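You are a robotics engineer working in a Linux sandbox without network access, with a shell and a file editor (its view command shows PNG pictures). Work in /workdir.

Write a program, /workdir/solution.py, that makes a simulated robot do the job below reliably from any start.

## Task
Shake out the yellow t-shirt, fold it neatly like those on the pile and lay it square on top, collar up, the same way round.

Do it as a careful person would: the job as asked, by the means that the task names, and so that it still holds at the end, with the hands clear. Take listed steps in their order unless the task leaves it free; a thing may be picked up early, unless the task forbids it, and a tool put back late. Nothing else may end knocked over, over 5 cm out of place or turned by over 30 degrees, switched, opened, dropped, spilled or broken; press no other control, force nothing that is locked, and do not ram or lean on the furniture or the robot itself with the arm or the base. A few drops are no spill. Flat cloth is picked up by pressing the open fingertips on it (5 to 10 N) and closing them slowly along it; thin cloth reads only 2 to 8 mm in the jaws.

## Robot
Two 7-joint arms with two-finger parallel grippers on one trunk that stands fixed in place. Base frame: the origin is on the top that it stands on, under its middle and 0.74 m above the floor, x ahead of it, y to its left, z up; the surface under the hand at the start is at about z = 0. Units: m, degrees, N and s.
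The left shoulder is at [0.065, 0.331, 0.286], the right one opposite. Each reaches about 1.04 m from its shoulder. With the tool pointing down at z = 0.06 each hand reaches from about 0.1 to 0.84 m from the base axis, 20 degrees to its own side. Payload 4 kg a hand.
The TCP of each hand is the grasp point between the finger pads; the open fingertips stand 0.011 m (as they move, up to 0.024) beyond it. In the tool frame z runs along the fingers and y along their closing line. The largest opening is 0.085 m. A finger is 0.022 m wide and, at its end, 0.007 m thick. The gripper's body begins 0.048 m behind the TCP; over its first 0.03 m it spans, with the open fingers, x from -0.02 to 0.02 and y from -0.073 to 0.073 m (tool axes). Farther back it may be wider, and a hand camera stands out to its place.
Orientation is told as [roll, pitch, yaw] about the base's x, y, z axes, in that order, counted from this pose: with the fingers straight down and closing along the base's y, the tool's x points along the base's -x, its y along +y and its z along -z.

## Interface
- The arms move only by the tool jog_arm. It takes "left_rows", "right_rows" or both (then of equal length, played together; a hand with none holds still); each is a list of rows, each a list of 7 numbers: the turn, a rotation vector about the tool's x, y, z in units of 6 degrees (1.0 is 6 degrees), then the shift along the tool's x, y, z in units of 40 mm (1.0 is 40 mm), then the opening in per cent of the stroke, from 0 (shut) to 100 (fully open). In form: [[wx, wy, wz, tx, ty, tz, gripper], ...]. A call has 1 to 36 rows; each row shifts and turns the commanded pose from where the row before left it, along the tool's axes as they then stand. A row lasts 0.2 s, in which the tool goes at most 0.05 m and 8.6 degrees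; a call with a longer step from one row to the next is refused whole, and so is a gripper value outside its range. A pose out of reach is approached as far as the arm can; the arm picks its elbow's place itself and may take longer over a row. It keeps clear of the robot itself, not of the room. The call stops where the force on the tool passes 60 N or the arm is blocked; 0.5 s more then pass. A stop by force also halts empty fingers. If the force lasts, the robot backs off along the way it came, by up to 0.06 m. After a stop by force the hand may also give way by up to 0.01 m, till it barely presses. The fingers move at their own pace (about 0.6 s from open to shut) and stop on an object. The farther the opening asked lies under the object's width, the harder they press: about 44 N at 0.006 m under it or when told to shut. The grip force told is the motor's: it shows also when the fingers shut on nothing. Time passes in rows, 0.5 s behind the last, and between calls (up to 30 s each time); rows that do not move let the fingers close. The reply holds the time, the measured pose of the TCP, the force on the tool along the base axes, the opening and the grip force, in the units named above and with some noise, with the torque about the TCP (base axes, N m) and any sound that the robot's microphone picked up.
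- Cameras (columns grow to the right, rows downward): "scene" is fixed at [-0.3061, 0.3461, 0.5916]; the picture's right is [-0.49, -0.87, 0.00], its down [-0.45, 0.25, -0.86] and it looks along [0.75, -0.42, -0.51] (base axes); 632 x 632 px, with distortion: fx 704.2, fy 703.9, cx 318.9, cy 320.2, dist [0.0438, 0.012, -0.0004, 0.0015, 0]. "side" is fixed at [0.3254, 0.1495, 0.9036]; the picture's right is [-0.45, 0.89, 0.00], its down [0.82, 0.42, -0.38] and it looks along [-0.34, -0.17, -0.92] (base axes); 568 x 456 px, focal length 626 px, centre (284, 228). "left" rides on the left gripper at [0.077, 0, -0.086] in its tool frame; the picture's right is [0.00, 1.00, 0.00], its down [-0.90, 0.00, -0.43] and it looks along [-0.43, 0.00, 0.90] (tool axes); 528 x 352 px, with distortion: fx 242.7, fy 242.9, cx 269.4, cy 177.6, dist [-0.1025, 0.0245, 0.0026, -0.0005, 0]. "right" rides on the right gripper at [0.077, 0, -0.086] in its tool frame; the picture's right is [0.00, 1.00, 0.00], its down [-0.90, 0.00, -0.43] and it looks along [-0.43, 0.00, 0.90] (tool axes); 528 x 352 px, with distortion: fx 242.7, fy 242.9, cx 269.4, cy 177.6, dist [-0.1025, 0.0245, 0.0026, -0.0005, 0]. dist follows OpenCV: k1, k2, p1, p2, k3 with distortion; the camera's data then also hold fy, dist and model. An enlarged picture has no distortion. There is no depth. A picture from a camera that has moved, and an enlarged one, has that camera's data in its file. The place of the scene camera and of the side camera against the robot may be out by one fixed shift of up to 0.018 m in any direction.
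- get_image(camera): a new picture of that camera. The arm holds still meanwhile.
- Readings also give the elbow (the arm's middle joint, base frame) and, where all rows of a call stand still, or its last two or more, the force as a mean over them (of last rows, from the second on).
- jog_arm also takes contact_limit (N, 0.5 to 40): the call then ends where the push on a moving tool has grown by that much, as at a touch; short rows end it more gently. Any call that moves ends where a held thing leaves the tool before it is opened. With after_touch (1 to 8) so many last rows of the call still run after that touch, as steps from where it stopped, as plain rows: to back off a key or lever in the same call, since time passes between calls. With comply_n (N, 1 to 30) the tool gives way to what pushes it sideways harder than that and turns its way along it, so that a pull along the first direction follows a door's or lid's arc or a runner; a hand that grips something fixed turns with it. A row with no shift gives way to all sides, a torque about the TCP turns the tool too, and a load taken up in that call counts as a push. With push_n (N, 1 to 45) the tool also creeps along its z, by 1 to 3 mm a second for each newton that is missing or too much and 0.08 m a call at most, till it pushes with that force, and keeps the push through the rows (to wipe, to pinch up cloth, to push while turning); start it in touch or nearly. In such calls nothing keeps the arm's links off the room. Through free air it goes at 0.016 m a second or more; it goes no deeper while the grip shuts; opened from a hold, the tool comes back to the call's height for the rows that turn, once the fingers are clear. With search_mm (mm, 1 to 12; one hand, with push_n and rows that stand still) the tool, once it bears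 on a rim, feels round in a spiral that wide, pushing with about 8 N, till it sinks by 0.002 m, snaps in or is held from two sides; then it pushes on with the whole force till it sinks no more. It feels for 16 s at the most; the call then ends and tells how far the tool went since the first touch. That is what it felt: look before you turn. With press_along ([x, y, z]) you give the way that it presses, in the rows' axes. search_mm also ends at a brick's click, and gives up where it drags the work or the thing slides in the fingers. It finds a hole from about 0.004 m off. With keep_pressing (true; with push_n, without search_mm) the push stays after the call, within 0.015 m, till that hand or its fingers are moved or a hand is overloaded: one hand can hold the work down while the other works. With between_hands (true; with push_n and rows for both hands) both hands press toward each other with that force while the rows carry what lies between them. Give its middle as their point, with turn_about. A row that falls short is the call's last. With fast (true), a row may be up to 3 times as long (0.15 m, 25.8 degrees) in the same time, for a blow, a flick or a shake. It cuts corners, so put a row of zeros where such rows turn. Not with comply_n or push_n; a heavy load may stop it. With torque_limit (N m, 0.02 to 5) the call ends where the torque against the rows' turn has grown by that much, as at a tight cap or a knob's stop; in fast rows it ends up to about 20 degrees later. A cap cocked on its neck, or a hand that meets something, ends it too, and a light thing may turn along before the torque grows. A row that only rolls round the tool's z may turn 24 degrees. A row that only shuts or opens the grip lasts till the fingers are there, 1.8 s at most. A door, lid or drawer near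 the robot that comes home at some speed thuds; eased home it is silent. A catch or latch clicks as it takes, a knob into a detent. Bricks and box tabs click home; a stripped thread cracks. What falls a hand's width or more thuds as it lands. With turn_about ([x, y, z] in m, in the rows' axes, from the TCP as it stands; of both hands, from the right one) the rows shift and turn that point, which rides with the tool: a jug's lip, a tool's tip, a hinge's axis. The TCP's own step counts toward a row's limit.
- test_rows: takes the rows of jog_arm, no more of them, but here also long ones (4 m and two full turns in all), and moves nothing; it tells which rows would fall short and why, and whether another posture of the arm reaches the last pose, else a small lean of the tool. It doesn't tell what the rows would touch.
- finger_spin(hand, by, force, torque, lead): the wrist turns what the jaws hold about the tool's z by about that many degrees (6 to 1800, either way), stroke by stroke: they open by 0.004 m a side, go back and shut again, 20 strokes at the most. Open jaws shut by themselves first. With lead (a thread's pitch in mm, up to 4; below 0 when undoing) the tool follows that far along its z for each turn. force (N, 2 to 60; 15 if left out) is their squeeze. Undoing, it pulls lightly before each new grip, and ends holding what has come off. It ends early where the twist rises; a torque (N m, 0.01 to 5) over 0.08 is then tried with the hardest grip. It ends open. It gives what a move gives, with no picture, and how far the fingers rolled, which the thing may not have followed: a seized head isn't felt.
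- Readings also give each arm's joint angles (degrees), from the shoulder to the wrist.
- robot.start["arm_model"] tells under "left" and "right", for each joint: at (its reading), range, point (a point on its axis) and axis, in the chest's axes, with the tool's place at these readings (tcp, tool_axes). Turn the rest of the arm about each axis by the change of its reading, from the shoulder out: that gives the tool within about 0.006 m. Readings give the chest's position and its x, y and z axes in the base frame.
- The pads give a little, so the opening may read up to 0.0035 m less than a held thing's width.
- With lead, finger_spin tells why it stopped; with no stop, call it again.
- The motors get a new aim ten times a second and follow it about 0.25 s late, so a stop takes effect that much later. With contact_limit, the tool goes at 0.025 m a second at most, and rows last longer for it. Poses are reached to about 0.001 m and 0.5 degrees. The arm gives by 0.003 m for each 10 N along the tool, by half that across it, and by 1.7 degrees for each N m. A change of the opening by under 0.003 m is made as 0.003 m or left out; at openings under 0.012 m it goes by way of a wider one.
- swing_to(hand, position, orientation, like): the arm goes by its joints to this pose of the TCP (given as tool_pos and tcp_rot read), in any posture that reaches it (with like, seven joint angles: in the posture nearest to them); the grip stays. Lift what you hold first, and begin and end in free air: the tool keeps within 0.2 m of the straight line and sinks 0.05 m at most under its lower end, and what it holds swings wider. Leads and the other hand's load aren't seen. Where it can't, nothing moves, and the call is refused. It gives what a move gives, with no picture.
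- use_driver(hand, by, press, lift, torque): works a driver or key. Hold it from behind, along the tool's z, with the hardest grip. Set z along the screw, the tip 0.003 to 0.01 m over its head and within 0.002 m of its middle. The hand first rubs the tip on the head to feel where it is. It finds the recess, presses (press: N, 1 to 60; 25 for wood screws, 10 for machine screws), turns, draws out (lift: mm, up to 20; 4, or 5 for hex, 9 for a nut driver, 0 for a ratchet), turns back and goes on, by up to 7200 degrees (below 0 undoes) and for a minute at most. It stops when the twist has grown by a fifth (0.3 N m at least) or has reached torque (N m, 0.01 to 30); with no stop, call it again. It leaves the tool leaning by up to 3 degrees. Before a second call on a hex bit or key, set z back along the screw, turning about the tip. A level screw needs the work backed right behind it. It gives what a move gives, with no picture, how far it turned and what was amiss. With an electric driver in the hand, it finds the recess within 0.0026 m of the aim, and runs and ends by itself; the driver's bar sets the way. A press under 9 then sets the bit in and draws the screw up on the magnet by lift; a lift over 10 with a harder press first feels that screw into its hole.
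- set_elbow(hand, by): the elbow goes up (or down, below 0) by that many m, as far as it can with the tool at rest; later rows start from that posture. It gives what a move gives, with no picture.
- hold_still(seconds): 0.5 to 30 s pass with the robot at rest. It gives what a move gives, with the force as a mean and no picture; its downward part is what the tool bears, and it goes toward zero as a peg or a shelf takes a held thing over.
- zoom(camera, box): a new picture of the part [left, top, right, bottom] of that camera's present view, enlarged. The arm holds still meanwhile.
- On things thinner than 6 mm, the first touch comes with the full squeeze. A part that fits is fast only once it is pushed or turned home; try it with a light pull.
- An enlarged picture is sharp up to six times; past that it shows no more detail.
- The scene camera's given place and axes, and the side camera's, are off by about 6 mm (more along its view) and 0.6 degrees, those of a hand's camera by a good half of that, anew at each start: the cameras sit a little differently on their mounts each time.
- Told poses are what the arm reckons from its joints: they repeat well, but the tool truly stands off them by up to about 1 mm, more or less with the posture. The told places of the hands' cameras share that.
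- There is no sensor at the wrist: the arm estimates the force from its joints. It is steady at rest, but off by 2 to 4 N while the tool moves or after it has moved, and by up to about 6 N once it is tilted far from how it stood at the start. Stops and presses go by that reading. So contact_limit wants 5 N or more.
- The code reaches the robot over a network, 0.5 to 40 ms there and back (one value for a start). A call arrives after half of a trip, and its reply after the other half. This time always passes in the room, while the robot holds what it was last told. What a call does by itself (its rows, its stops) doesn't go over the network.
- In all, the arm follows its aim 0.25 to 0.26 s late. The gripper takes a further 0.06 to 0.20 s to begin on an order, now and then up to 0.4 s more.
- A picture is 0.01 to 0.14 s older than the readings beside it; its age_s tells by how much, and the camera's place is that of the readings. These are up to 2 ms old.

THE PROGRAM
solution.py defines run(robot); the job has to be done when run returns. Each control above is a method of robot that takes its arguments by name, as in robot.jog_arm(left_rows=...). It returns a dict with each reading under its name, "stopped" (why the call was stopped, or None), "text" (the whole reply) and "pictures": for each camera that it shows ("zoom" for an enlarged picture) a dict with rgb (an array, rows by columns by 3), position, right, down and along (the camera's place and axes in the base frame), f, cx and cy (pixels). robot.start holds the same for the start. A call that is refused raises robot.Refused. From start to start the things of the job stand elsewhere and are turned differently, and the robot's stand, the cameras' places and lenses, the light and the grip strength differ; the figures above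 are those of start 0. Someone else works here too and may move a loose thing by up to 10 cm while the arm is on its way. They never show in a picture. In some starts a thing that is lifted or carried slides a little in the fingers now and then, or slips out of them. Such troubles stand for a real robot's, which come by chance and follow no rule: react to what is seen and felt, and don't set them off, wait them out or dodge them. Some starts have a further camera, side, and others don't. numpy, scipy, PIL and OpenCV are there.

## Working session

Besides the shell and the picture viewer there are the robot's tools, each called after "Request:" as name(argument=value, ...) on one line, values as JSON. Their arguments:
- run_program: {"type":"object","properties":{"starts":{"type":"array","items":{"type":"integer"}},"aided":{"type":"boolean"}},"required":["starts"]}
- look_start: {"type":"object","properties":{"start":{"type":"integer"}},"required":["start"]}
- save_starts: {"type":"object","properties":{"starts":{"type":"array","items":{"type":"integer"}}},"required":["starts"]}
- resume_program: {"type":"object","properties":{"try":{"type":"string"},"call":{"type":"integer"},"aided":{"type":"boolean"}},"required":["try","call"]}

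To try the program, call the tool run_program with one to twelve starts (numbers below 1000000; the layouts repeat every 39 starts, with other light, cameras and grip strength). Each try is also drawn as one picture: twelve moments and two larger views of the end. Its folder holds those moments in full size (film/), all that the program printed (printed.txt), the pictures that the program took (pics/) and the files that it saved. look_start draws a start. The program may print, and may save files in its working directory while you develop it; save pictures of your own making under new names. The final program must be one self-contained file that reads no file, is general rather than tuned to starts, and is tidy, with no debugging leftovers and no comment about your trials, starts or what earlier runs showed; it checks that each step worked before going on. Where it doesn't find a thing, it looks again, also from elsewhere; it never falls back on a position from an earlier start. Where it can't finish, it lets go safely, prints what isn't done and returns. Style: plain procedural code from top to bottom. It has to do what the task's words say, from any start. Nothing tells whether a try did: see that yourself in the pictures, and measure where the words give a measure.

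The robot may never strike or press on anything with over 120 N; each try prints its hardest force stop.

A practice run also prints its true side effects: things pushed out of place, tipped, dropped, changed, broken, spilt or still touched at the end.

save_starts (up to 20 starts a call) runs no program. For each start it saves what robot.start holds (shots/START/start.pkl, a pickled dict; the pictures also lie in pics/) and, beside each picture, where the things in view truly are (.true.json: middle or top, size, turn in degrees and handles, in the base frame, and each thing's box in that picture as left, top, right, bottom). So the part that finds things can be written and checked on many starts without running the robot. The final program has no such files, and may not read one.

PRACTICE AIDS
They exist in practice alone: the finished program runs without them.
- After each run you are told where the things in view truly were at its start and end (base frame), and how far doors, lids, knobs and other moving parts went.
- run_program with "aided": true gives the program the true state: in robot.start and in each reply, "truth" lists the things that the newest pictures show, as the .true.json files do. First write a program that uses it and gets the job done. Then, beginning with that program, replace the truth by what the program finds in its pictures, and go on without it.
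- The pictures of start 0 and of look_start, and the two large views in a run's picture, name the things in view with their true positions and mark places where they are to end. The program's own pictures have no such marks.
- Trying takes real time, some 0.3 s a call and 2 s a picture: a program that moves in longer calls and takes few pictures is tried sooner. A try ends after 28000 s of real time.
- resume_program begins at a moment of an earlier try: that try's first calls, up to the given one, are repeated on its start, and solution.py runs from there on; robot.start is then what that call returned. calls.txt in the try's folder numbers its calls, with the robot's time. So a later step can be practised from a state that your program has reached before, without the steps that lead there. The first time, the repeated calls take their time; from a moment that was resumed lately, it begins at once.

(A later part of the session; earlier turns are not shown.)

```bash
cd /workdir && cat src/50_shirt.py src/60_handle.py
```

```text
# ---------------------------------------------------------------- seeing the shirt

LENGTH, HALF_WIDTH, ARMPIT, SLEEVE_END = 0.475, 0.17, 0.27, np.array([0.365, 0.265])  # a flat shirt, from its hem's middle
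HALF_BODY = np.vstack([np.linspace([0, 0.02], [0, 0.14], 5), np.linspace([0.03, HALF_WIDTH], [0.39, HALF_WIDTH], 13),
                       np.linspace([0.43, 0.15], [0.466, 0.07], 5), [[0.465, 0.015]]])
BODY = np.vstack([HALF_BODY, HALF_BODY * [1, -1]])  # points round it, without the sleeves
FLAT = [[0, -1], [1, 1]]  # the least and the most that it may reach ahead and to the left


def shirt_patch(pictures, places, height, gaps):
    colours, worth = top_view(pictures, places, height)
    mask = morph(is_yellow(colours), cv2.MORPH_DILATE, 5) & is_yellow(colours, 0.225) & (read_map("edge", places) > -0.01)
    mask = morph(mask, cv2.MORPH_CLOSE, gaps)
    outline = outline_of(morph(mask, cv2.MORPH_OPEN, 3))
    return colours, worth, outline, filled(outline, mask.shape)


def look_at_shirt(expected, height=0.004):
    """A top view of the whole shirt; it is looked for at the expected places first."""
    pictures = []
    for _ in range(5):
        pictures = cover(expected, pictures)
        _, worth, _, patch = shirt_patch(pictures, ROOM, height, 3)
        if patch.sum() * ROOM_CELL ** 2 < 0.004:
            expected = ROOM[(state["free"] > 0.03) & (worth < 0.6)]
        elif np.mean(worth[morph(patch, cv2.MORPH_DILATE, 5) & (state["free"] > 0.04)] < 0.3) > 0.003:
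            expected = ROOM[morph(patch, cv2.MORPH_DILATE, 11) & (state["free"] > 0.03)]
        else:
            break
    if patch.sum() * ROOM_CELL ** 2 < 0.004:
        raise Trouble("the yellow shirt was not found")
    places = grid([*ROOM[patch].mean(0), 0], 0.45, CELL)
    colours, _, outline, mask = shirt_patch(pictures, places, height, 7)
    state["expected"] = ROOM[morph(patch, cv2.MORPH_DILATE, 7)]
    return {"pictures": pictures, "places": places, "colours": colours, "mask": mask, "height": height,
            "outline": places[outline[:, 1], outline[:, 0]], "depth": depth_inside(mask, CELL)}


def depth_at(view, places):
    """How far inside the shirt's outline these places lie."""
    cells = (places - view["places"][0, 0]) / CELL
    return map_coordinates(view["depth"], [cells[..., 1], cells[..., 0]], order=1, mode="nearest")


def has_moved(view, hand):
    """Whether a new picture from this hand disagrees with the top view."""
    places = view["places"][::2, ::2]
    colours, worth = top_view([snap(hand)], places, view["height"])
    depth, yellow = depth_at(view, places), is_yellow(colours)
    red, _, blue = tints(colours)
    wrong = (worth > 0.5) & (yellow & (depth < -0.03) | (blue > red) & (depth > 0.02)) & (read_map("edge", places) > 0)
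    return morph(wrong, cv2.MORPH_OPEN, 3).sum() * (2 * CELL) ** 2 > 0.0005


def cloth_share(view, place):
    """How much of the table round a place the shirt covers: a quarter at a square corner, a half at an edge."""
    return view["mask"][length(view["places"] - place) < 0.05].mean()


def shows_front(view):
    """Whether the print on the chest is in sight."""
    red, green, blue = tints(view["colours"])
    return np.sum((view["depth"] > 0.008) & (green > red) & (green > blue + 0.08)) * CELL ** 2 > 0.0004


def far_ends(view):
    """The two points of the outline that lie farthest apart."""
    points = view["outline"][::2]
    return points[list(np.unravel_index(length(points[:, None] - points).argmax(), (len(points),) * 2))]


def tip_grip(view, tip):
    """Where to pinch a tip of the shirt, deeper after each miss, and the bearing of the jaws across it."""
    near = view["places"][view["mask"] & (length(view["places"] - tip) < 0.045)]
    inward = direction(near.mean(0) - tip)
    return tip + (0.022 + 0.012 * (state["misses"] % 4)) * inward, bearing(inward) + 90


def edges(view):
    """Pairs of neighbouring corners, each with the frame between them that looks into the shirt."""
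    outline = view["outline"]
    for ends in sorted({tuple((outline @ unit(turn + np.array([-45, 45])).T).argmax(0)) for turn in range(0, 360, 10)}):
        corners = outline[list(ends)]
        frame = np.r_[corners.mean(0), bearing(corners[1] - corners[0]) + 90]
        if local(frame, outline)[:, 0].min() > -0.09:
            yield corners, frame


def stitch_mark(view, frame, width):
    """How clearly a line of stitches runs just inside an edge."""
    places = placed(frame, lattice(np.arange(-20, 60) / 1000, np.linspace(-0.42, 0.42, 160) * width)).reshape(80, 160, 2)
    light = np.log(top_view(view["pictures"], places, view["height"])[0].sum(-1) + 9.0)
    light = cv2.GaussianBlur(light, (0, 0), sigmaX=6, sigmaY=1.2)
    ridge = np.minimum(light[:-12], light[12:]) - light[6:-6]
    return np.median((ridge * (np.abs(depth_at(view, places[6:-6]) - 0.019) < 0.009)).max(0))


def find_hem(view, held):
    """Corners and frame of the straight, stitched edge that is as long as a hem, or None; held is where it was laid."""
    best, hem = 0.015, None
    for corners, frame in edges(view):
        width, bow = length(corners[1] - corners[0]), np.abs(depth_at(view, np.linspace(*corners, 20))).max()
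        mark = min(stitch_mark(view, frame, width), 0.08) + 0.02 * (held is not None and length(frame[:2] - held) < 0.07)
        mark -= abs(width - 2 * HALF_WIDTH + 0.005) + over(bow - 0.01)
        mark -= 0.3 * over(max(cloth_share(view, corner) for corner in corners) - 0.33)
        if mark > best:
            best, hem = mark, (corners, frame)
    return hem


def fresh_edge(view):
    """The ends of the longest edge but the one by which the shirt was last held."""
    def worth(edge):
        corners, frame = edge
        turn = wrapped(frame[2] - state["laid"][2])
        stale = abs(turn) < 25 and abs(local(state["laid"], frame[:2])[0]) < 0.1
        return length(corners[1] - corners[0]) - 0.3 * stale - 0.3 * sum(cloth_share(view, corner) for corner in corners)

    return max(edges(view), key=worth)[0]


def sleeve_ends(view, hem):
    """The points of the outline that lie farthest out to both sides, away from the hem."""
    return view["outline"][(view["outline"] @ unit(hem[2] + np.array([60, -60])).T).argmax(0)]


def sides_of(view, frame):
    """Where the near and right, and the far and left side of a folded shirt run in a frame."""
    outline = local(frame, view["outline"])
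    share = (outline - (outline.min(0) + outline.max(0)) / 2) / np.ptp(outline, axis=0)
    facing = np.c_[-share, share].argmax(1)
    return np.reshape([np.median(outline[facing == side, side % 2]) for side in range(4)], (2, 2))


def fit_shape(view, frame, limits):
    """The frame near this one in which the body, folded back to the limits, best fits the outline; and the worst misfit."""
    shape = np.clip(BODY, *limits)
    sleeve = (shape[:, 0] > ARMPIT) & (np.abs(shape[:, 1]) == HALF_WIDTH)
    for step in (0.02, 0.006, 0.002, 0.0007):
        frames = frame + lattice(*[np.arange(-5, 6)] * 3) * [step, step, 200 * step]
        depth = depth_at(view, placed(frames, shape))
        misfit = np.where(sleeve, over(-depth), np.abs(depth))
        best = np.sum(misfit ** 2, -1).argmin()
        frame = frames[best]
    return frame, misfit[best].max()


# ---------------------------------------------------------------- taking and leaving cloth

BITE, SWEEP, DRAG = 0.03, 0.035, 0.08  # grip inside an edge; stroke on letting go; how far laid cloth is drawn taut
ONE_LAYER = 0.002


def holds(hand, least=0.0008):
    return state["opening"][hand] == 0 and state["reply"][hand + "_grip_width"] > least


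def check_hold(hands, least=0.0008):
    if not all(holds(hand, least) for hand in hands):
        raise Trouble("the cloth is not in the fingers")


def within_reach(paths):
    if pose_costs(paths).max() > 0.25:
        raise Trouble("the arms have no room for the next step")
    return paths


def pinch(paths, opening, outward=(0.0, 0.0), view=None):
    """Pinch the cloth where the paths begin. With outward, the inner finger stays and the outer one sweeps in."""
    def stage(above, gap):
        half, stages = gap / 200 * STROKE, {}
        for hand, (pose, *_) in paths.items():
            dip = np.abs(unit(pose[5] + np.array([90, 0])) @ np.radians(lean_of(hand, pose))) @ [0.7 * half, 0.008]
            stages[hand] = changed(pose, np.multiply(outward, half), pose[2] + above + dip, gap)
        return stages

    go_to({hand: np.vstack([stage(0.12, opening)[hand], path]) for hand, path in paths.items()})
    if view is not None and has_moved(view, next(iter(paths))):
        raise Trouble("the shirt has been moved")
    closing = [stage(-0.001 + 0.0002 * (n % 2), gap) for n, gap in enumerate(np.linspace(opening, 0, 6)[1:])]
    move(stage(0.008, opening), stage(-0.001, opening), stage(-0.0012, opening), *closing, stage(-0.0005, 0))
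    if not all(holds(hand, 0.0008 if view is None else ONE_LAYER) for hand in paths):
        state["misses"] += 1
        move(*[stage(0.002, gap) for gap in np.linspace(0, opening, 4)[1:]], stage(0.003, opening), stage(0.12, opening))
        raise Trouble("the fingers did not get hold of the cloth")
    state["misses"] = 0


def release(hands, onward, opening=50.0):
    """Open while going on a little, so that the inner finger strokes the held edge flat, and rise."""
    now = {hand: where(hand) for hand in hands}
    move(*[{hand: changed(now[hand], share * np.array(onward), opening=gap) for hand in hands}
           for share, gap in ((0.05, opening / 2), (0.25, opening), (0.5, opening), (0.75, opening), (1, opening))],
         {hand: changed(now[hand], onward, now[hand][2] + 0.1, opening) for hand in hands})


def shake(hands, stroke):
    now = {hand: where(hand) for hand in hands}
    move(*[{hand: now[hand] + np.r_[np.multiply(stroke, way), 0, 0, 0, 0] for hand in hands} for way in (1, -1, 1, -1, 0, 0, 0)],
         pace=0.14, fast=True)
    check_hold(hands)


def open_up(hand):
    now = where(hand)
    move(*[{hand: changed(now, height=now[2] + 0.002 * n, opening=60)} for n in range(1, 5)],
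         {hand: changed(now, height=max(now[2] + 0.01, 0.18), opening=60)})


def let_go():
    """Put down whatever is still held and take the hands up."""
    aloft = [hand for hand in HANDS if holds(hand) and where(hand)[2] > 0.1]
    for hand in HANDS:
        if hand not in aloft[:1]:
            open_up(hand)
    if aloft:
        lay_in_line(aloft[0])


# ---------------------------------------------------------------- spreading the shirt out

def free_frames(footprint, most):
    """Frames in which a footprint has the most room on the table, and what each costs."""
    spots = ROOM[::2, ::2].reshape(-1, 2)
    spots = spots[(clutter(spots[:, None]) == 0) & (length(spots - [0.2, 0]) < 0.6)]
    frames = joined(spots[:, None].repeat(36, 1), np.arange(-180.0, 180.0, 10.0)).reshape(-1, 3)
    cost = clutter(placed(frames, footprint))
    good = np.flatnonzero(cost <= np.sort(cost)[min(most // 3, len(cost) - 1)] + 0.02)
    good = np.random.default_rng(len(state["holds"])).permutation(good)[:most]
    return frames[good], cost[good]


def lay_in_line(hand):
    """Hang the shirt from one hand, shake it and lay it down in a line, so that its lowest tip lies clear."""
    frames, cost = free_frames(lattice(np.arange(-0.04, 0.56, 0.07), [-0.08, 0, 0.08]), 900)
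    places = placed(frames, [[0.55, 0], [0.64, 0], [0.58, 0], [0.32, 0], [0, 0], [-SWEEP, 0]])
    paths = poses(places, np.array([0.62, 0.6, 0.5, 0.25, 0.025, 0.025]), frames[:, 2:])
    ends = [poses(places[:, n:n + 1], 0.0, frames[:, 2:] + 90) for n in (0, 4)]
    _, number, paths = easiest([{hand: paths}], cost + job_cost(ends))
    frame, path = frames[number], paths[hand]
    state["holds"].append("tip")
    move({hand: changed(where(hand), height=max(where(hand)[2], 0.25))})
    go_to({hand: path}, 0.35)
    state["laid"], state["expected"] = frame, placed(frame, lattice(np.arange(-0.05, 0.56, 0.04), np.linspace(-0.1, 0.1, 5)))
    shake([hand], (0, 0, 0.05))
    move({hand: path[1:-1]})
    release([hand], -SWEEP * unit(frame[2]))


def take_tip(view):
    """Pinch an end of the shirt, as far as can be from where it was last held; tell with which hand."""
    away = length(view["outline"] - (view["outline"].mean(0) if state["laid"] is None else state["laid"][:2]))
    numbers = np.arange(away.argmax() % 12, len(away), 12)
    grips = [tip_grip(view, tip) for tip in view["outline"][numbers]]
    paths = np.array([[poses(place, ground(place), jaws + turn)] for place, jaws in grips for turn in (0, -30, 30)])
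    paths = within_reach(easiest(share_out([paths]), (np.array([0, 0.01, 0.01]) - away[numbers, None]).ravel())[2])
    pinch(paths, 50)
    return next(iter(paths))


def across_of(vector):
    """Bearing from the right hand to the left one, counted so that the arms don't cross between two of them."""
    return (bearing(vector) + 90) % 360 - 90


def laying(frames, left, right, side, gap, hang):
    """Paths that lift two grips, pass the place for shaking and lay the shirt down in each of the frames.

    The left hand ends on this side of the frames, the hands this far apart; the shirt hangs down this far.
    """
    middle, before, apart = (left[0] + right[0]) / 2, across_of(left[0] - right[0]), length(left[0] - right[0])
    ahead = np.array([hang / 2, hang + DRAG, hang + DRAG - 0.04, hang - 0.08, hang / 2, 0, -SWEEP])
    heights = np.array([0, 0.14, 0.34, hang + 0.1, hang + 0.04, hang - 0.04, hang - 0.08, hang / 2, 0.012, 0.012])
    lay, share = placed(frames, np.c_[ahead + BITE, 0 * ahead]), np.r_[0, 0, 0.5, np.ones(7)]
    middles = np.concatenate([middle + share[:3, None] * (lay[:, :1] - middle), lay], 1)
    turn = share * (across_of(unit(frames[:, 2:] + 90 * side)) - before)
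    halves = unit(before + turn) * np.r_[apart, [min(apart, gap) - 0.025] * 2, [gap] * 7][:, None] / 2
    return {hand: poses(middles + SIDE[hand] * halves, heights + np.r_[[ground(place)] * 2, np.zeros(8)], jaws + turn)
            for hand, (place, jaws) in zip(HANDS, (left, right))}


def spaced(paths, gap):
    """The paths of both hands, this far apart."""
    across = (paths["left"] - paths["right"])[:, :2]
    return {hand: changed(path, SIDE[hand] * (gap * direction(across) - across) / 2) for hand, path in paths.items()}


def stretch():
    """Draw the hands apart until the cloth is taut; tell how far apart they may then be."""
    across = direction((where("left") - where("right"))[:2])
    move({hand: changed(where(hand), SIDE[hand] * 0.09 * across) for hand in HANDS}, contact_limit=5)
    check_hold(HANDS)
    return length((where("left") - where("right"))[:2]) - 0.012


def shake_and_lay(paths, frame):
    """Lift what the hands hold, stretch it, shake it out and lay it down in the frame."""
    slack, planned = length(paths["left"][2:4, :2] - paths["right"][2:4, :2])
    move({hand: path[1:4] for hand, path in spaced(paths, slack).items()})
    paths = eased(spaced({hand: path[3:] for hand, path in paths.items()}, min(stretch(), planned + 0.05)))
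    move({hand: path[0] for hand, path in paths.items()})
    shake(HANDS, np.r_[0.04 * unit(frame[2]), 0.02])
    move({hand: path[1:-1] for hand, path in paths.items()})
    check_hold(HANDS)
    release(HANDS, -SWEEP * unit(frame[2]))
    state["laid"] = frame


def lay_by_tips(view, tips):
    """Shake the shirt out by two points of its outline and lay it down."""
    grips = [tip_grip(view, tip) for tip in tips]
    gap = min(length(grips[0][0] - grips[1][0]) + 0.05, 0.52)
    footprint = np.vstack([lattice([0, 0.1], np.linspace(-gap / 2, gap / 2, 7)), lattice([0.2, 0.3, 0.38], [-0.15, 0, 0.15])])
    frames, cost = free_frames(footprint, 500)
    cost = 0.5 * cost + job_cost([poses(placed(frames, [[0.33, side * 0.16]]), 0.0, frames[:, 2:]) for side in (1, -1)])
    ways = [laying(frames, *order, side, gap, 0.38) for order in (grips, grips[::-1]) for side in (1, -1)]
    _, number, paths = easiest(ways, cost)
    pinch(within_reach(paths), 50)
    state["holds"].append("tips")
    state["expected"] = placed(frames[number], lattice(np.arange(-0.02, 0.42, 0.04), np.linspace(-0.27, 0.27, 13)))
    shake_and_lay(paths, frames[number])


def lay_by_hem(view, corners, hem):
    """Shake the shirt out by the corners of its hem and lay it on its front, where it can be folded."""
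    deeper = 0.006 * (state["misses"] % 3)
    grips = [(placed(np.r_[corner, hem[2]], [[BITE + deeper, -side * (0.02 + deeper)]])[0], hem[2])
             for corner, side in zip(corners, (1, -1))]
    frames, cost = state["flat places"]
    side = -1 if shows_front(view) else 1
    ways = [laying(frames, *grips[::order], side * order, 0.3, LENGTH - BITE) for order in (1, -1)]
    _, number, paths = easiest(ways, cost)
    pinch(within_reach(paths), 50, -unit(hem[2]), view)
    state["holds"].append("hem")
    state["expected"] = placed(frames[number], lattice(np.arange(-0.02, LENGTH + 0.04, 0.04), np.linspace(-0.27, 0.27, 13)))
    shake_and_lay(paths, frames[number])


def lies_flat(view, hem):
    """The shirt's frame if it lies flat with both sleeves out, else None."""
    frame, misfit = fit_shape(view, hem, FLAT)
    outline = local(frame, view["outline"])
    sleeves = outline[outline[:, 0] > ARMPIT - 0.05, 1]
    allowed = min(0.012 + 0.001 * state["holds"].count("hem"), 0.02)
    return frame if misfit < allowed and min(sleeves.max(), -sleeves.min()) > HALF_WIDTH + 0.015 else None


def spread_out():
    """Hang and lay the shirt until it has been shaken and lies flat on its front; give its view and frame."""
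    done, failures = state["holds"], 0
    while state["reply"]["t"] < TIME_LIMIT and failures < 8:
        view = look_at_shirt(state["expected"])
        hem = find_hem(view, state["laid"][:2] if done[-1] == "hem" else None) if done else None
        flat = None if hem is None else lies_flat(view, hem[1])
        if flat is not None and not shows_front(view):
            return view, flat
        short = length(np.subtract(*far_ends(view))) < 0.46 and done[-3:] != ["tip"] * 3
        try:
            if not done or failures > 1 or flat is None and "tip" not in done[-6:]:
                lay_in_line(take_tip(view))
            elif hem is not None and (flat is not None or done[-2:] != ["hem"] * 2):
                lay_by_hem(view, *hem)
            elif hem is not None:
                lay_by_tips(view, sleeve_ends(view, hem[1]))
            elif done[-1] == "tip" and short:
                lay_in_line(take_tip(view))
            else:
                lay_by_tips(view, far_ends(view) if done[-1] == "tip" else fresh_edge(view))
            failures = 0
        except Trouble as trouble:
            print("trying again:", trouble)
            failures += 1
            let_go()
    raise Trouble("the shirt could not be spread out")
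```

```bash
cd /workdir && cat src/70_fold.py; cat dev/wrap.py dev/b2.py
```

```text
# ---------------------------------------------------------------- folding

SHOULDERS = 0.459  # where the hem comes to lie
PARCEL_BITE, PARCEL_DROP, PARCEL_SWEEP, PARCEL_GRIPS, PARCEL_DRAG = 0.04, 0.018, 0.04, 0.08, 0.015


def leaning_apart(paths):
    """Tilt two hands that work close together so that their wrists stand farther apart than their fingers."""
    apart = paths[0][..., :2] - paths[1][..., :2]
    for path, sign in zip(paths, (-1, 1)):
        path[..., 3:5] += sign * 7 * direction(apart) * (length(apart) < 0.22)[..., None]
    return paths


def folding(frames, starts, ends, layers, shares=np.linspace(0, 1, 9)):
    """For each grip a path over an arc from its start to its end, both given in the frames."""
    paths = []
    for start, end in zip(starts, ends):
        places = placed(frames, start + (1 - np.cos(np.pi * shares))[:, None] / 2 * (end - start))
        heights = 0.4 * length(end - start) * np.sin(np.pi * shares) + layers * shares
        paths.append(poses(places, heights, frames[:, 2:] + bearing(end - start)))
    return leaning_apart(paths)


def side_fold(points, side, bite=BITE):
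    """Starts and ends of the grips inside two points of the outline that turn one side in."""
    starts = np.array(points) - [0, side * bite]
    return starts, starts * [1, -1] + [0, side * state["pile"]["size"][1]]


def hem_fold(hem, right, left, bite=BITE):
    """Starts and ends of the grips that bring the hem up to the shoulders."""
    starts = np.array([[hem + bite, left - 0.02], [hem + bite, right + 0.02]])
    return starts, starts * [-1, 1] + [hem + SHOULDERS, 0]


def carrying(frames, hang, parcel):
    """Ways to lift a parcel of this length by grips beside the frames and to lay it on the pile the other way up."""
    pile, arc = state["pile"], np.radians([90, 70, 50, 30, 0])
    top = pile["height"] + RIM
    ahead = np.r_[-PARCEL_DRAG, hang * np.cos(arc) - PARCEL_DRAG * np.sin(arc), hang + PARCEL_SWEEP] - parcel / 2
    heights = np.r_[0, 0.08, hang, [top + hang + 0.04] * 4, top + np.maximum(hang * np.sin(arc), PARCEL_DROP), top + PARCEL_DROP]
    lift, lay = placed(frames, [[0, 0], [-0.02, 0], [-hang / 2, 0]]), placed(pile["frame"], np.c_[ahead, 0 * ahead])
    share = np.r_[0, 0, 0, 0.25, 0.5, 0.75, np.ones(7)]
    between = lift[:, -1:] + share[3:6, None] * (lay[0] - lift[:, -1:])
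    middles, ways = np.concatenate([lift, between, np.broadcast_to(lay, (len(frames), 7, 2))], 1), []
    for more in (0, 360, -360):
        jaws = frames[:, 2:] + share * (wrapped(pile["frame"][2] - frames[:, 2:] - 180) + more)
        ways += share_out(leaning_apart([poses(middles + side * PARCEL_GRIPS * unit(jaws + 90), heights, jaws) for side in (1, -1)]))
    return ways


def flat_places():
    """Frames in which the flat shirt has room and both hands can fold it and carry it off, and what each costs."""
    body = lattice(np.linspace(-0.02, LENGTH, 8), np.linspace(-HALF_WIDTH, HALF_WIDTH, 6))
    frames, cost = free_frames(np.vstack([body, lattice([0.26, 0.35], [-0.24, 0.24]), [[LENGTH + 0.04, 0]]]), 1500)
    half = state["pile"]["size"][1] / 2
    folds = [side_fold([[0.022, side * HALF_WIDTH], SLEEVE_END * [1, side]], side) for side in (1, -1)]
    for starts, ends in folds + [hem_fold(0.0, -half, half)]:
        cost = cost + 2 * job_cost(folding(frames, starts, ends, 0.0, np.array([0.0, 1.0])))
    best = np.argsort(cost)[:500]
    grips = joined(placed(frames[best], [[SHOULDERS - PARCEL_BITE, 0]])[:, 0], frames[best, 2])
    carry = np.min([turn_hands(way)[0] for way in carrying(grips, SHOULDERS / 2 - PARCEL_BITE, SHOULDERS / 2)], 0)
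    return frames[best], cost[best] + 0.4 * carry


def fold_over(view, frame, starts, ends, layers):
    paths = within_reach(easiest(share_out(folding(frame[None], starts, ends, layers)))[2])
    onward = direction(np.subtract(*placed(frame, [ends[0], starts[0]])))
    pinch(paths, 52, -onward, view)
    move({hand: path[1:] for hand, path in paths.items()}, pace=0.035)
    check_hold(HANDS)
    release(HANDS, SWEEP * onward)


def fold_side(view, frame, side):
    outline = local(frame, view["outline"])
    hem, sleeve = (max(outline[np.abs(outline[:, 0] - at) < within], key=lambda point: side * point[1])
                   for at, within in ((0.03, 0.015), (SLEEVE_END[0], 0.08)))
    fold_over(view, frame, *side_fold([[0.022, hem[1]], sleeve], side, BITE + 0.006 * (state["misses"] % 3)), 0.014)


def fold_hem(view, frame):
    outline = local(frame, view["outline"])
    lower = outline[outline[:, 0] < 0.06]
    hem = np.median(lower[np.abs(lower[:, 1]) < 0.09, 0])
    fold_over(view, frame, *hem_fold(hem, lower[:, 1].min(), lower[:, 1].max(), BITE + 0.006 * (state["misses"] % 3)), 0.022)


def fold(view, frame):
    """Fold both sides and then the lower half onto the shirt's back; give the parcel's view and frame."""
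    half = state["pile"]["size"][1] / 2
    shapes = [FLAT, [[0, -1], [1, half]], [[0, -half], [1, half]], [[SHOULDERS / 2, -half], [1, half]]]
    made = 0
    for _ in range(8):
        try:
            fold_side(view, frame, 1 - 2 * made) if made < 2 else fold_hem(view, frame)
        except Trouble as trouble:
            print("trying again:", trouble)
            let_go()
        view = look_at_shirt(state["expected"], 0.008 + 0.002 * made)
        (before, before_misfit), (after, misfit) = (fit_shape(view, frame, shape) for shape in shapes[made:made + 2])
        if min(misfit, before_misfit) > 0.026:
            break
        frame, made = (after, made + 1) if misfit < before_misfit else (before, made)
        if made == 3:
            return view, frame
    raise Trouble("a fold went wrong")


# ---------------------------------------------------------------- onto the pile

def stack(view, frame):
    """Carry the parcel onto the pile."""
    find_pile([])
    (near, right), (far, left) = sides_of(view, frame)
    outline = local(frame, view["outline"]) - [0, (left + right) / 2]
    edge = min(outline[np.abs(outline[:, 1] - side * PARCEL_GRIPS) < 0.008, 0].max() for side in (1, -1))
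    grips = np.r_[placed(frame, [[edge - PARCEL_BITE, (left + right) / 2]])[0], frame[2]]
    paths = within_reach(easiest(carrying(grips[None], edge - PARCEL_BITE - near, far - near))[2])
    pinch(paths, 65, unit(frame[2]), view)
    move({hand: path[1:7] for hand, path in paths.items()}, pace=0.035)
    check_hold(HANDS)
    state["expected"] = ROOM[length(ROOM - state["pile"]["frame"][:2]) < 0.17]
    move({hand: path[7:-1] for hand, path in paths.items()}, pace=0.025)
    release(HANDS, PARCEL_SWEEP * unit(state["pile"]["frame"][2]))


def check_stack():
    """Make sure that the shirt lies square on the pile with its collar up."""
    pile = state["pile"]
    view = look_at_shirt(state["expected"], pile["height"] + 0.015)
    sides, outline = sides_of(view, pile["frame"]), local(pile["frame"], view["outline"])
    size = sides[1] - sides[0]
    if max(np.abs(sides - [[-0.5], [0.5]] * pile["size"]).max(), np.abs(size - pile["size"]).max()) > 0.022:
        raise Trouble("the shirt does not lie square on the pile")
    if np.max([sides[0] - outline.min(0), outline.max(0) - sides[1]]) > 0.018:
        raise Trouble("a part of the shirt sticks out")
    if not shows_front(view):
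        raise Trouble("the front of the shirt is not on top")


def run(robot):
    state.update(robot=robot, reply=robot.start, model=robot.start["arm_model"], opening=dict.fromkeys(HANDS, 100.0),
                 holds=[], laid=None, misses=0)
    pictures = survey()
    map_table(pictures)
    find_pile(pictures)
    feel_pile()
    find_pile([])
    state["flat places"] = flat_places()
    state["expected"] = ROOM[morph(shirt_patch(pictures, ROOM, 0.03, 3)[3], cv2.MORPH_DILATE, 7)]
    while state["reply"]["t"] < TIME_LIMIT:
        try:
            stack(*fold(*spread_out()))
            check_stack()
            return
        except Trouble as trouble:
            print("starting over:", trouble)
            let_go()


# ================================================================ DEV ONLY
import os, pickle, time, traceback
np.set_printoptions(precision=3, suppress=True, linewidth=220)
START = int(os.getcwd().split("start")[-1])
LOG = open("log.txt", "w", buffering=1)
DEV = {"n": 0, "t0": time.time(), "calls": 0, "truth": {}, "zooms": [], "limit": 700}
def log(*a): print("%5.0f %4.0f #%d" % (state["reply"]["t"], time.time() - DEV["t0"], DEV["calls"]), *a, file=LOG)
_print = print
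def print(*a, **k):
    if "file" in k: return _print(*a, **k)
    log("PRINT", *a); _print(*a)
def tee(): return DEV["truth"].get("yellow t-shirt")
class Spy:
    def __init__(s, r):
        s.r = r; s.start = r.start; s.Refused = r.Refused; s.seen(r.start)
    def seen(s, rep):
        for t in rep.get("truth") or []: DEV["truth"][t["name"]] = t
    def __getattr__(s, name):
        def call(**k):
            if state["reply"]["t"] > DEV["limit"] or os.path.exists("/workdir/STOP"): raise SystemError("too long")
            try: rep = getattr(s.r, name)(**k)
            except s.Refused as e: log("REFUSED", name, e); raise
            DEV["calls"] += 1; s.seen(rep)
            if name == "set_elbow": log("set_elbow", k["hand"])
            if rep.get("stopped") and "contact_limit" not in k: log("STOPPED", name, rep["stopped"], [(rep.get(h + "_tool_pos"), rep.get(h + "_wrist_force")) for h in HANDS])
            elif "short" in rep.get("text", "") or "thud" in rep.get("text", ""): log("TEXT", name, " | ".join(l for l in rep["text"].split("\n") if not l.startswith(("left_", "right_", "chest", "t:", "truth")))[:500], hands_text(HANDS, rep))
            return rep
        return call
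def hands_text(hs=HANDS, r=None):
    if r: return " ".join("%s%s q%s" % (h[0], r.get(h + "_tool_pos"), r.get(h + "_joint angles")) for h in hs)
    r = state["reply"]
    return " ".join("%s%s F%s w%.1f/%.0f e%.2f" % (h[0], where(h)[[0, 1, 2, 5]], r[h + "_wrist_force"], 1000 * r[h + "_grip_width"], r[h + "_grip_force"], length(arm_balls(h, where(h))[3] - r[h + "_elbow"])) for h in hs)
def after(name, f):
    g = globals()[name]
    def w(*a, **k):
        out = g(*a, **k); f(out, *a, **k); return out
    globals()[name] = w
def before(name, f):
    g = globals()[name]
    def w(*a, **k):
        f(*a, **k); return g(*a, **k)
    globals()[name] = w
def slim(ps): return [dict(p, open=np.uint8(np.minimum(p["open"], 255))) for p in ps]
def save_view(view, *a):
    DEV["n"] += 1; t = tee()
    keep = {k: state.get(k) for k in ("pile", "laid", "holds", "misses", "expected", "flat places", "opening", "model")}
    pickle.dump(dict(pictures=slim(view["pictures"]), middle=view["places"].mean((0, 1)), height=view["height"], truth=dict(DEV["truth"]), tag=DEV.get("tag"), call=DEV["calls"],
                     room={k: np.float32(state[k]) for k in ("edge", "wall", "free", "unseen")}, pile=state["pile"], keep=keep), open("view%02d.pkl" % DEV["n"], "wb"))
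    log("VIEW", DEV["n"], DEV.get("tag"), len(view["pictures"]), "area %.3f" % (view["mask"].sum() * CELL ** 2), t and (np.array(t["own_corners"])[:, :2].tolist(), t["neck"], t["lies_open"], t["top_z"]))
    DEV["tag"] = "again"
after("look_at_shirt", save_view)
def tagger(name):
    def f(out, *a, **k): DEV["tag"] = name; log("DONE", name)
    after(name, f)
for _n in ("lay_in_line", "lay_by_tips", "lay_by_hem", "fold_side", "fold_hem", "stack"): tagger(_n)
after("pinch", lambda out, paths, *a, **k: log("pinched", hands_text(paths)))
after("stretch", lambda out: log("stretched %.3f" % out, hands_text()))
after("find_pile", lambda out, *a: log("pile", state["pile"], {k: v for k, v in (DEV["truth"].get("folded red t-shirt") or {}).items() if k in ("centre", "yaw")}))
after("feel_pile", lambda out: log("felt", state["pile"]["height"]))
after("collar_marks", lambda out, *a: log("marks", out))
after("fit_shape", lambda out, v, f, l: log("fit", np.round(l, 3).tolist(), out[0], "%.3f" % out[1]))
after("sides_of", lambda out, v, f: log("sides", out.ravel(), "size", out[1] - out[0]))
after("find_hem", lambda out, v, h: log("hem", out and (out[0].ravel(), "%.3f" % length(out[0][0] - out[0][1])), "front" if shows_front(v) else ""))
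after("has_moved", lambda out, *a: out and log("HAS MOVED"))
before("within_reach", lambda paths: log("plan", pose_costs(paths).round(2)))
before("check_hold", lambda hands, *a: all(holds(h, *a) for h in hands) or log("NOT HELD", hands_text(hands)))
before("release", lambda hands, *a, **k: log("release", hands_text(hands)))
before("let_go", lambda: log("let go", hands_text()))
_move = move
def move(*steps, **k):
    _move(*steps, **k)
    if len(steps) == 9: log("closed", hands_text(steps[0]))
def restore(path):
    d = pickle.load(open(path, "rb")); state.update(d["room"]); state.update(d["keep"]); state["unseen"] = state["unseen"] > 0
    for p in d["pictures"]: p["open"] = np.float32(p["open"])
    places = grid([*d["middle"], 0], 0.45, CELL); colours, _, outline, mask = shirt_patch(d["pictures"], places, d["height"], 7)
    return {"pictures": d["pictures"], "places": places, "colours": colours, "mask": mask, "height": d["height"], "outline": places[outline[:, 1], outline[:, 0]], "depth": depth_inside(mask, CELL)}
_run = run
def run(robot):
    state["reply"] = robot.start
    try: (globals().get("dev_run") or _run)(Spy(robot))
    except BaseException as e:
        log("CRASH", traceback.format_exc()); _print("CRASH", repr(e))
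    log("TRUTH", tee()); log("END")
VAR = {2: (0.04, 0.018, 0.04), 4: (0.03, 0.018, 0.04), 8: (0.05, 0.018, 0.05), 10: (0.04, 0.028, 0.04), 11: (0.03, 0.028, 0.04), 22: (0.04, 0.012, 0.05),
       24: (0.025, 0.02, 0.03), 5: (0.04, 0.02, 0.02), 16: (0.035, 0.02, 0.05), 17: (0.05, 0.025, 0.06), 7: (0.035, 0.014, 0.035), 30: (0.035, 0.02, 0.04)}
PARCEL_BITE, PARCEL_DROP, PARCEL_SWEEP = VAR.get(START % 39, (0.04, 0.018, 0.04))
DEV["limit"] = 560
_check_stack = check_stack
def check_stack():
    try: _check_stack()
    except Trouble as e: log("CHECK", e)
    state["robot"].get_image(camera="scene")
before("release", lambda hands, *a, **k: where("left")[2] > 0.05 and len(hands) == 2 and [state["robot"].get_image(camera=c) for c in ("scene", "left", "right")])
```

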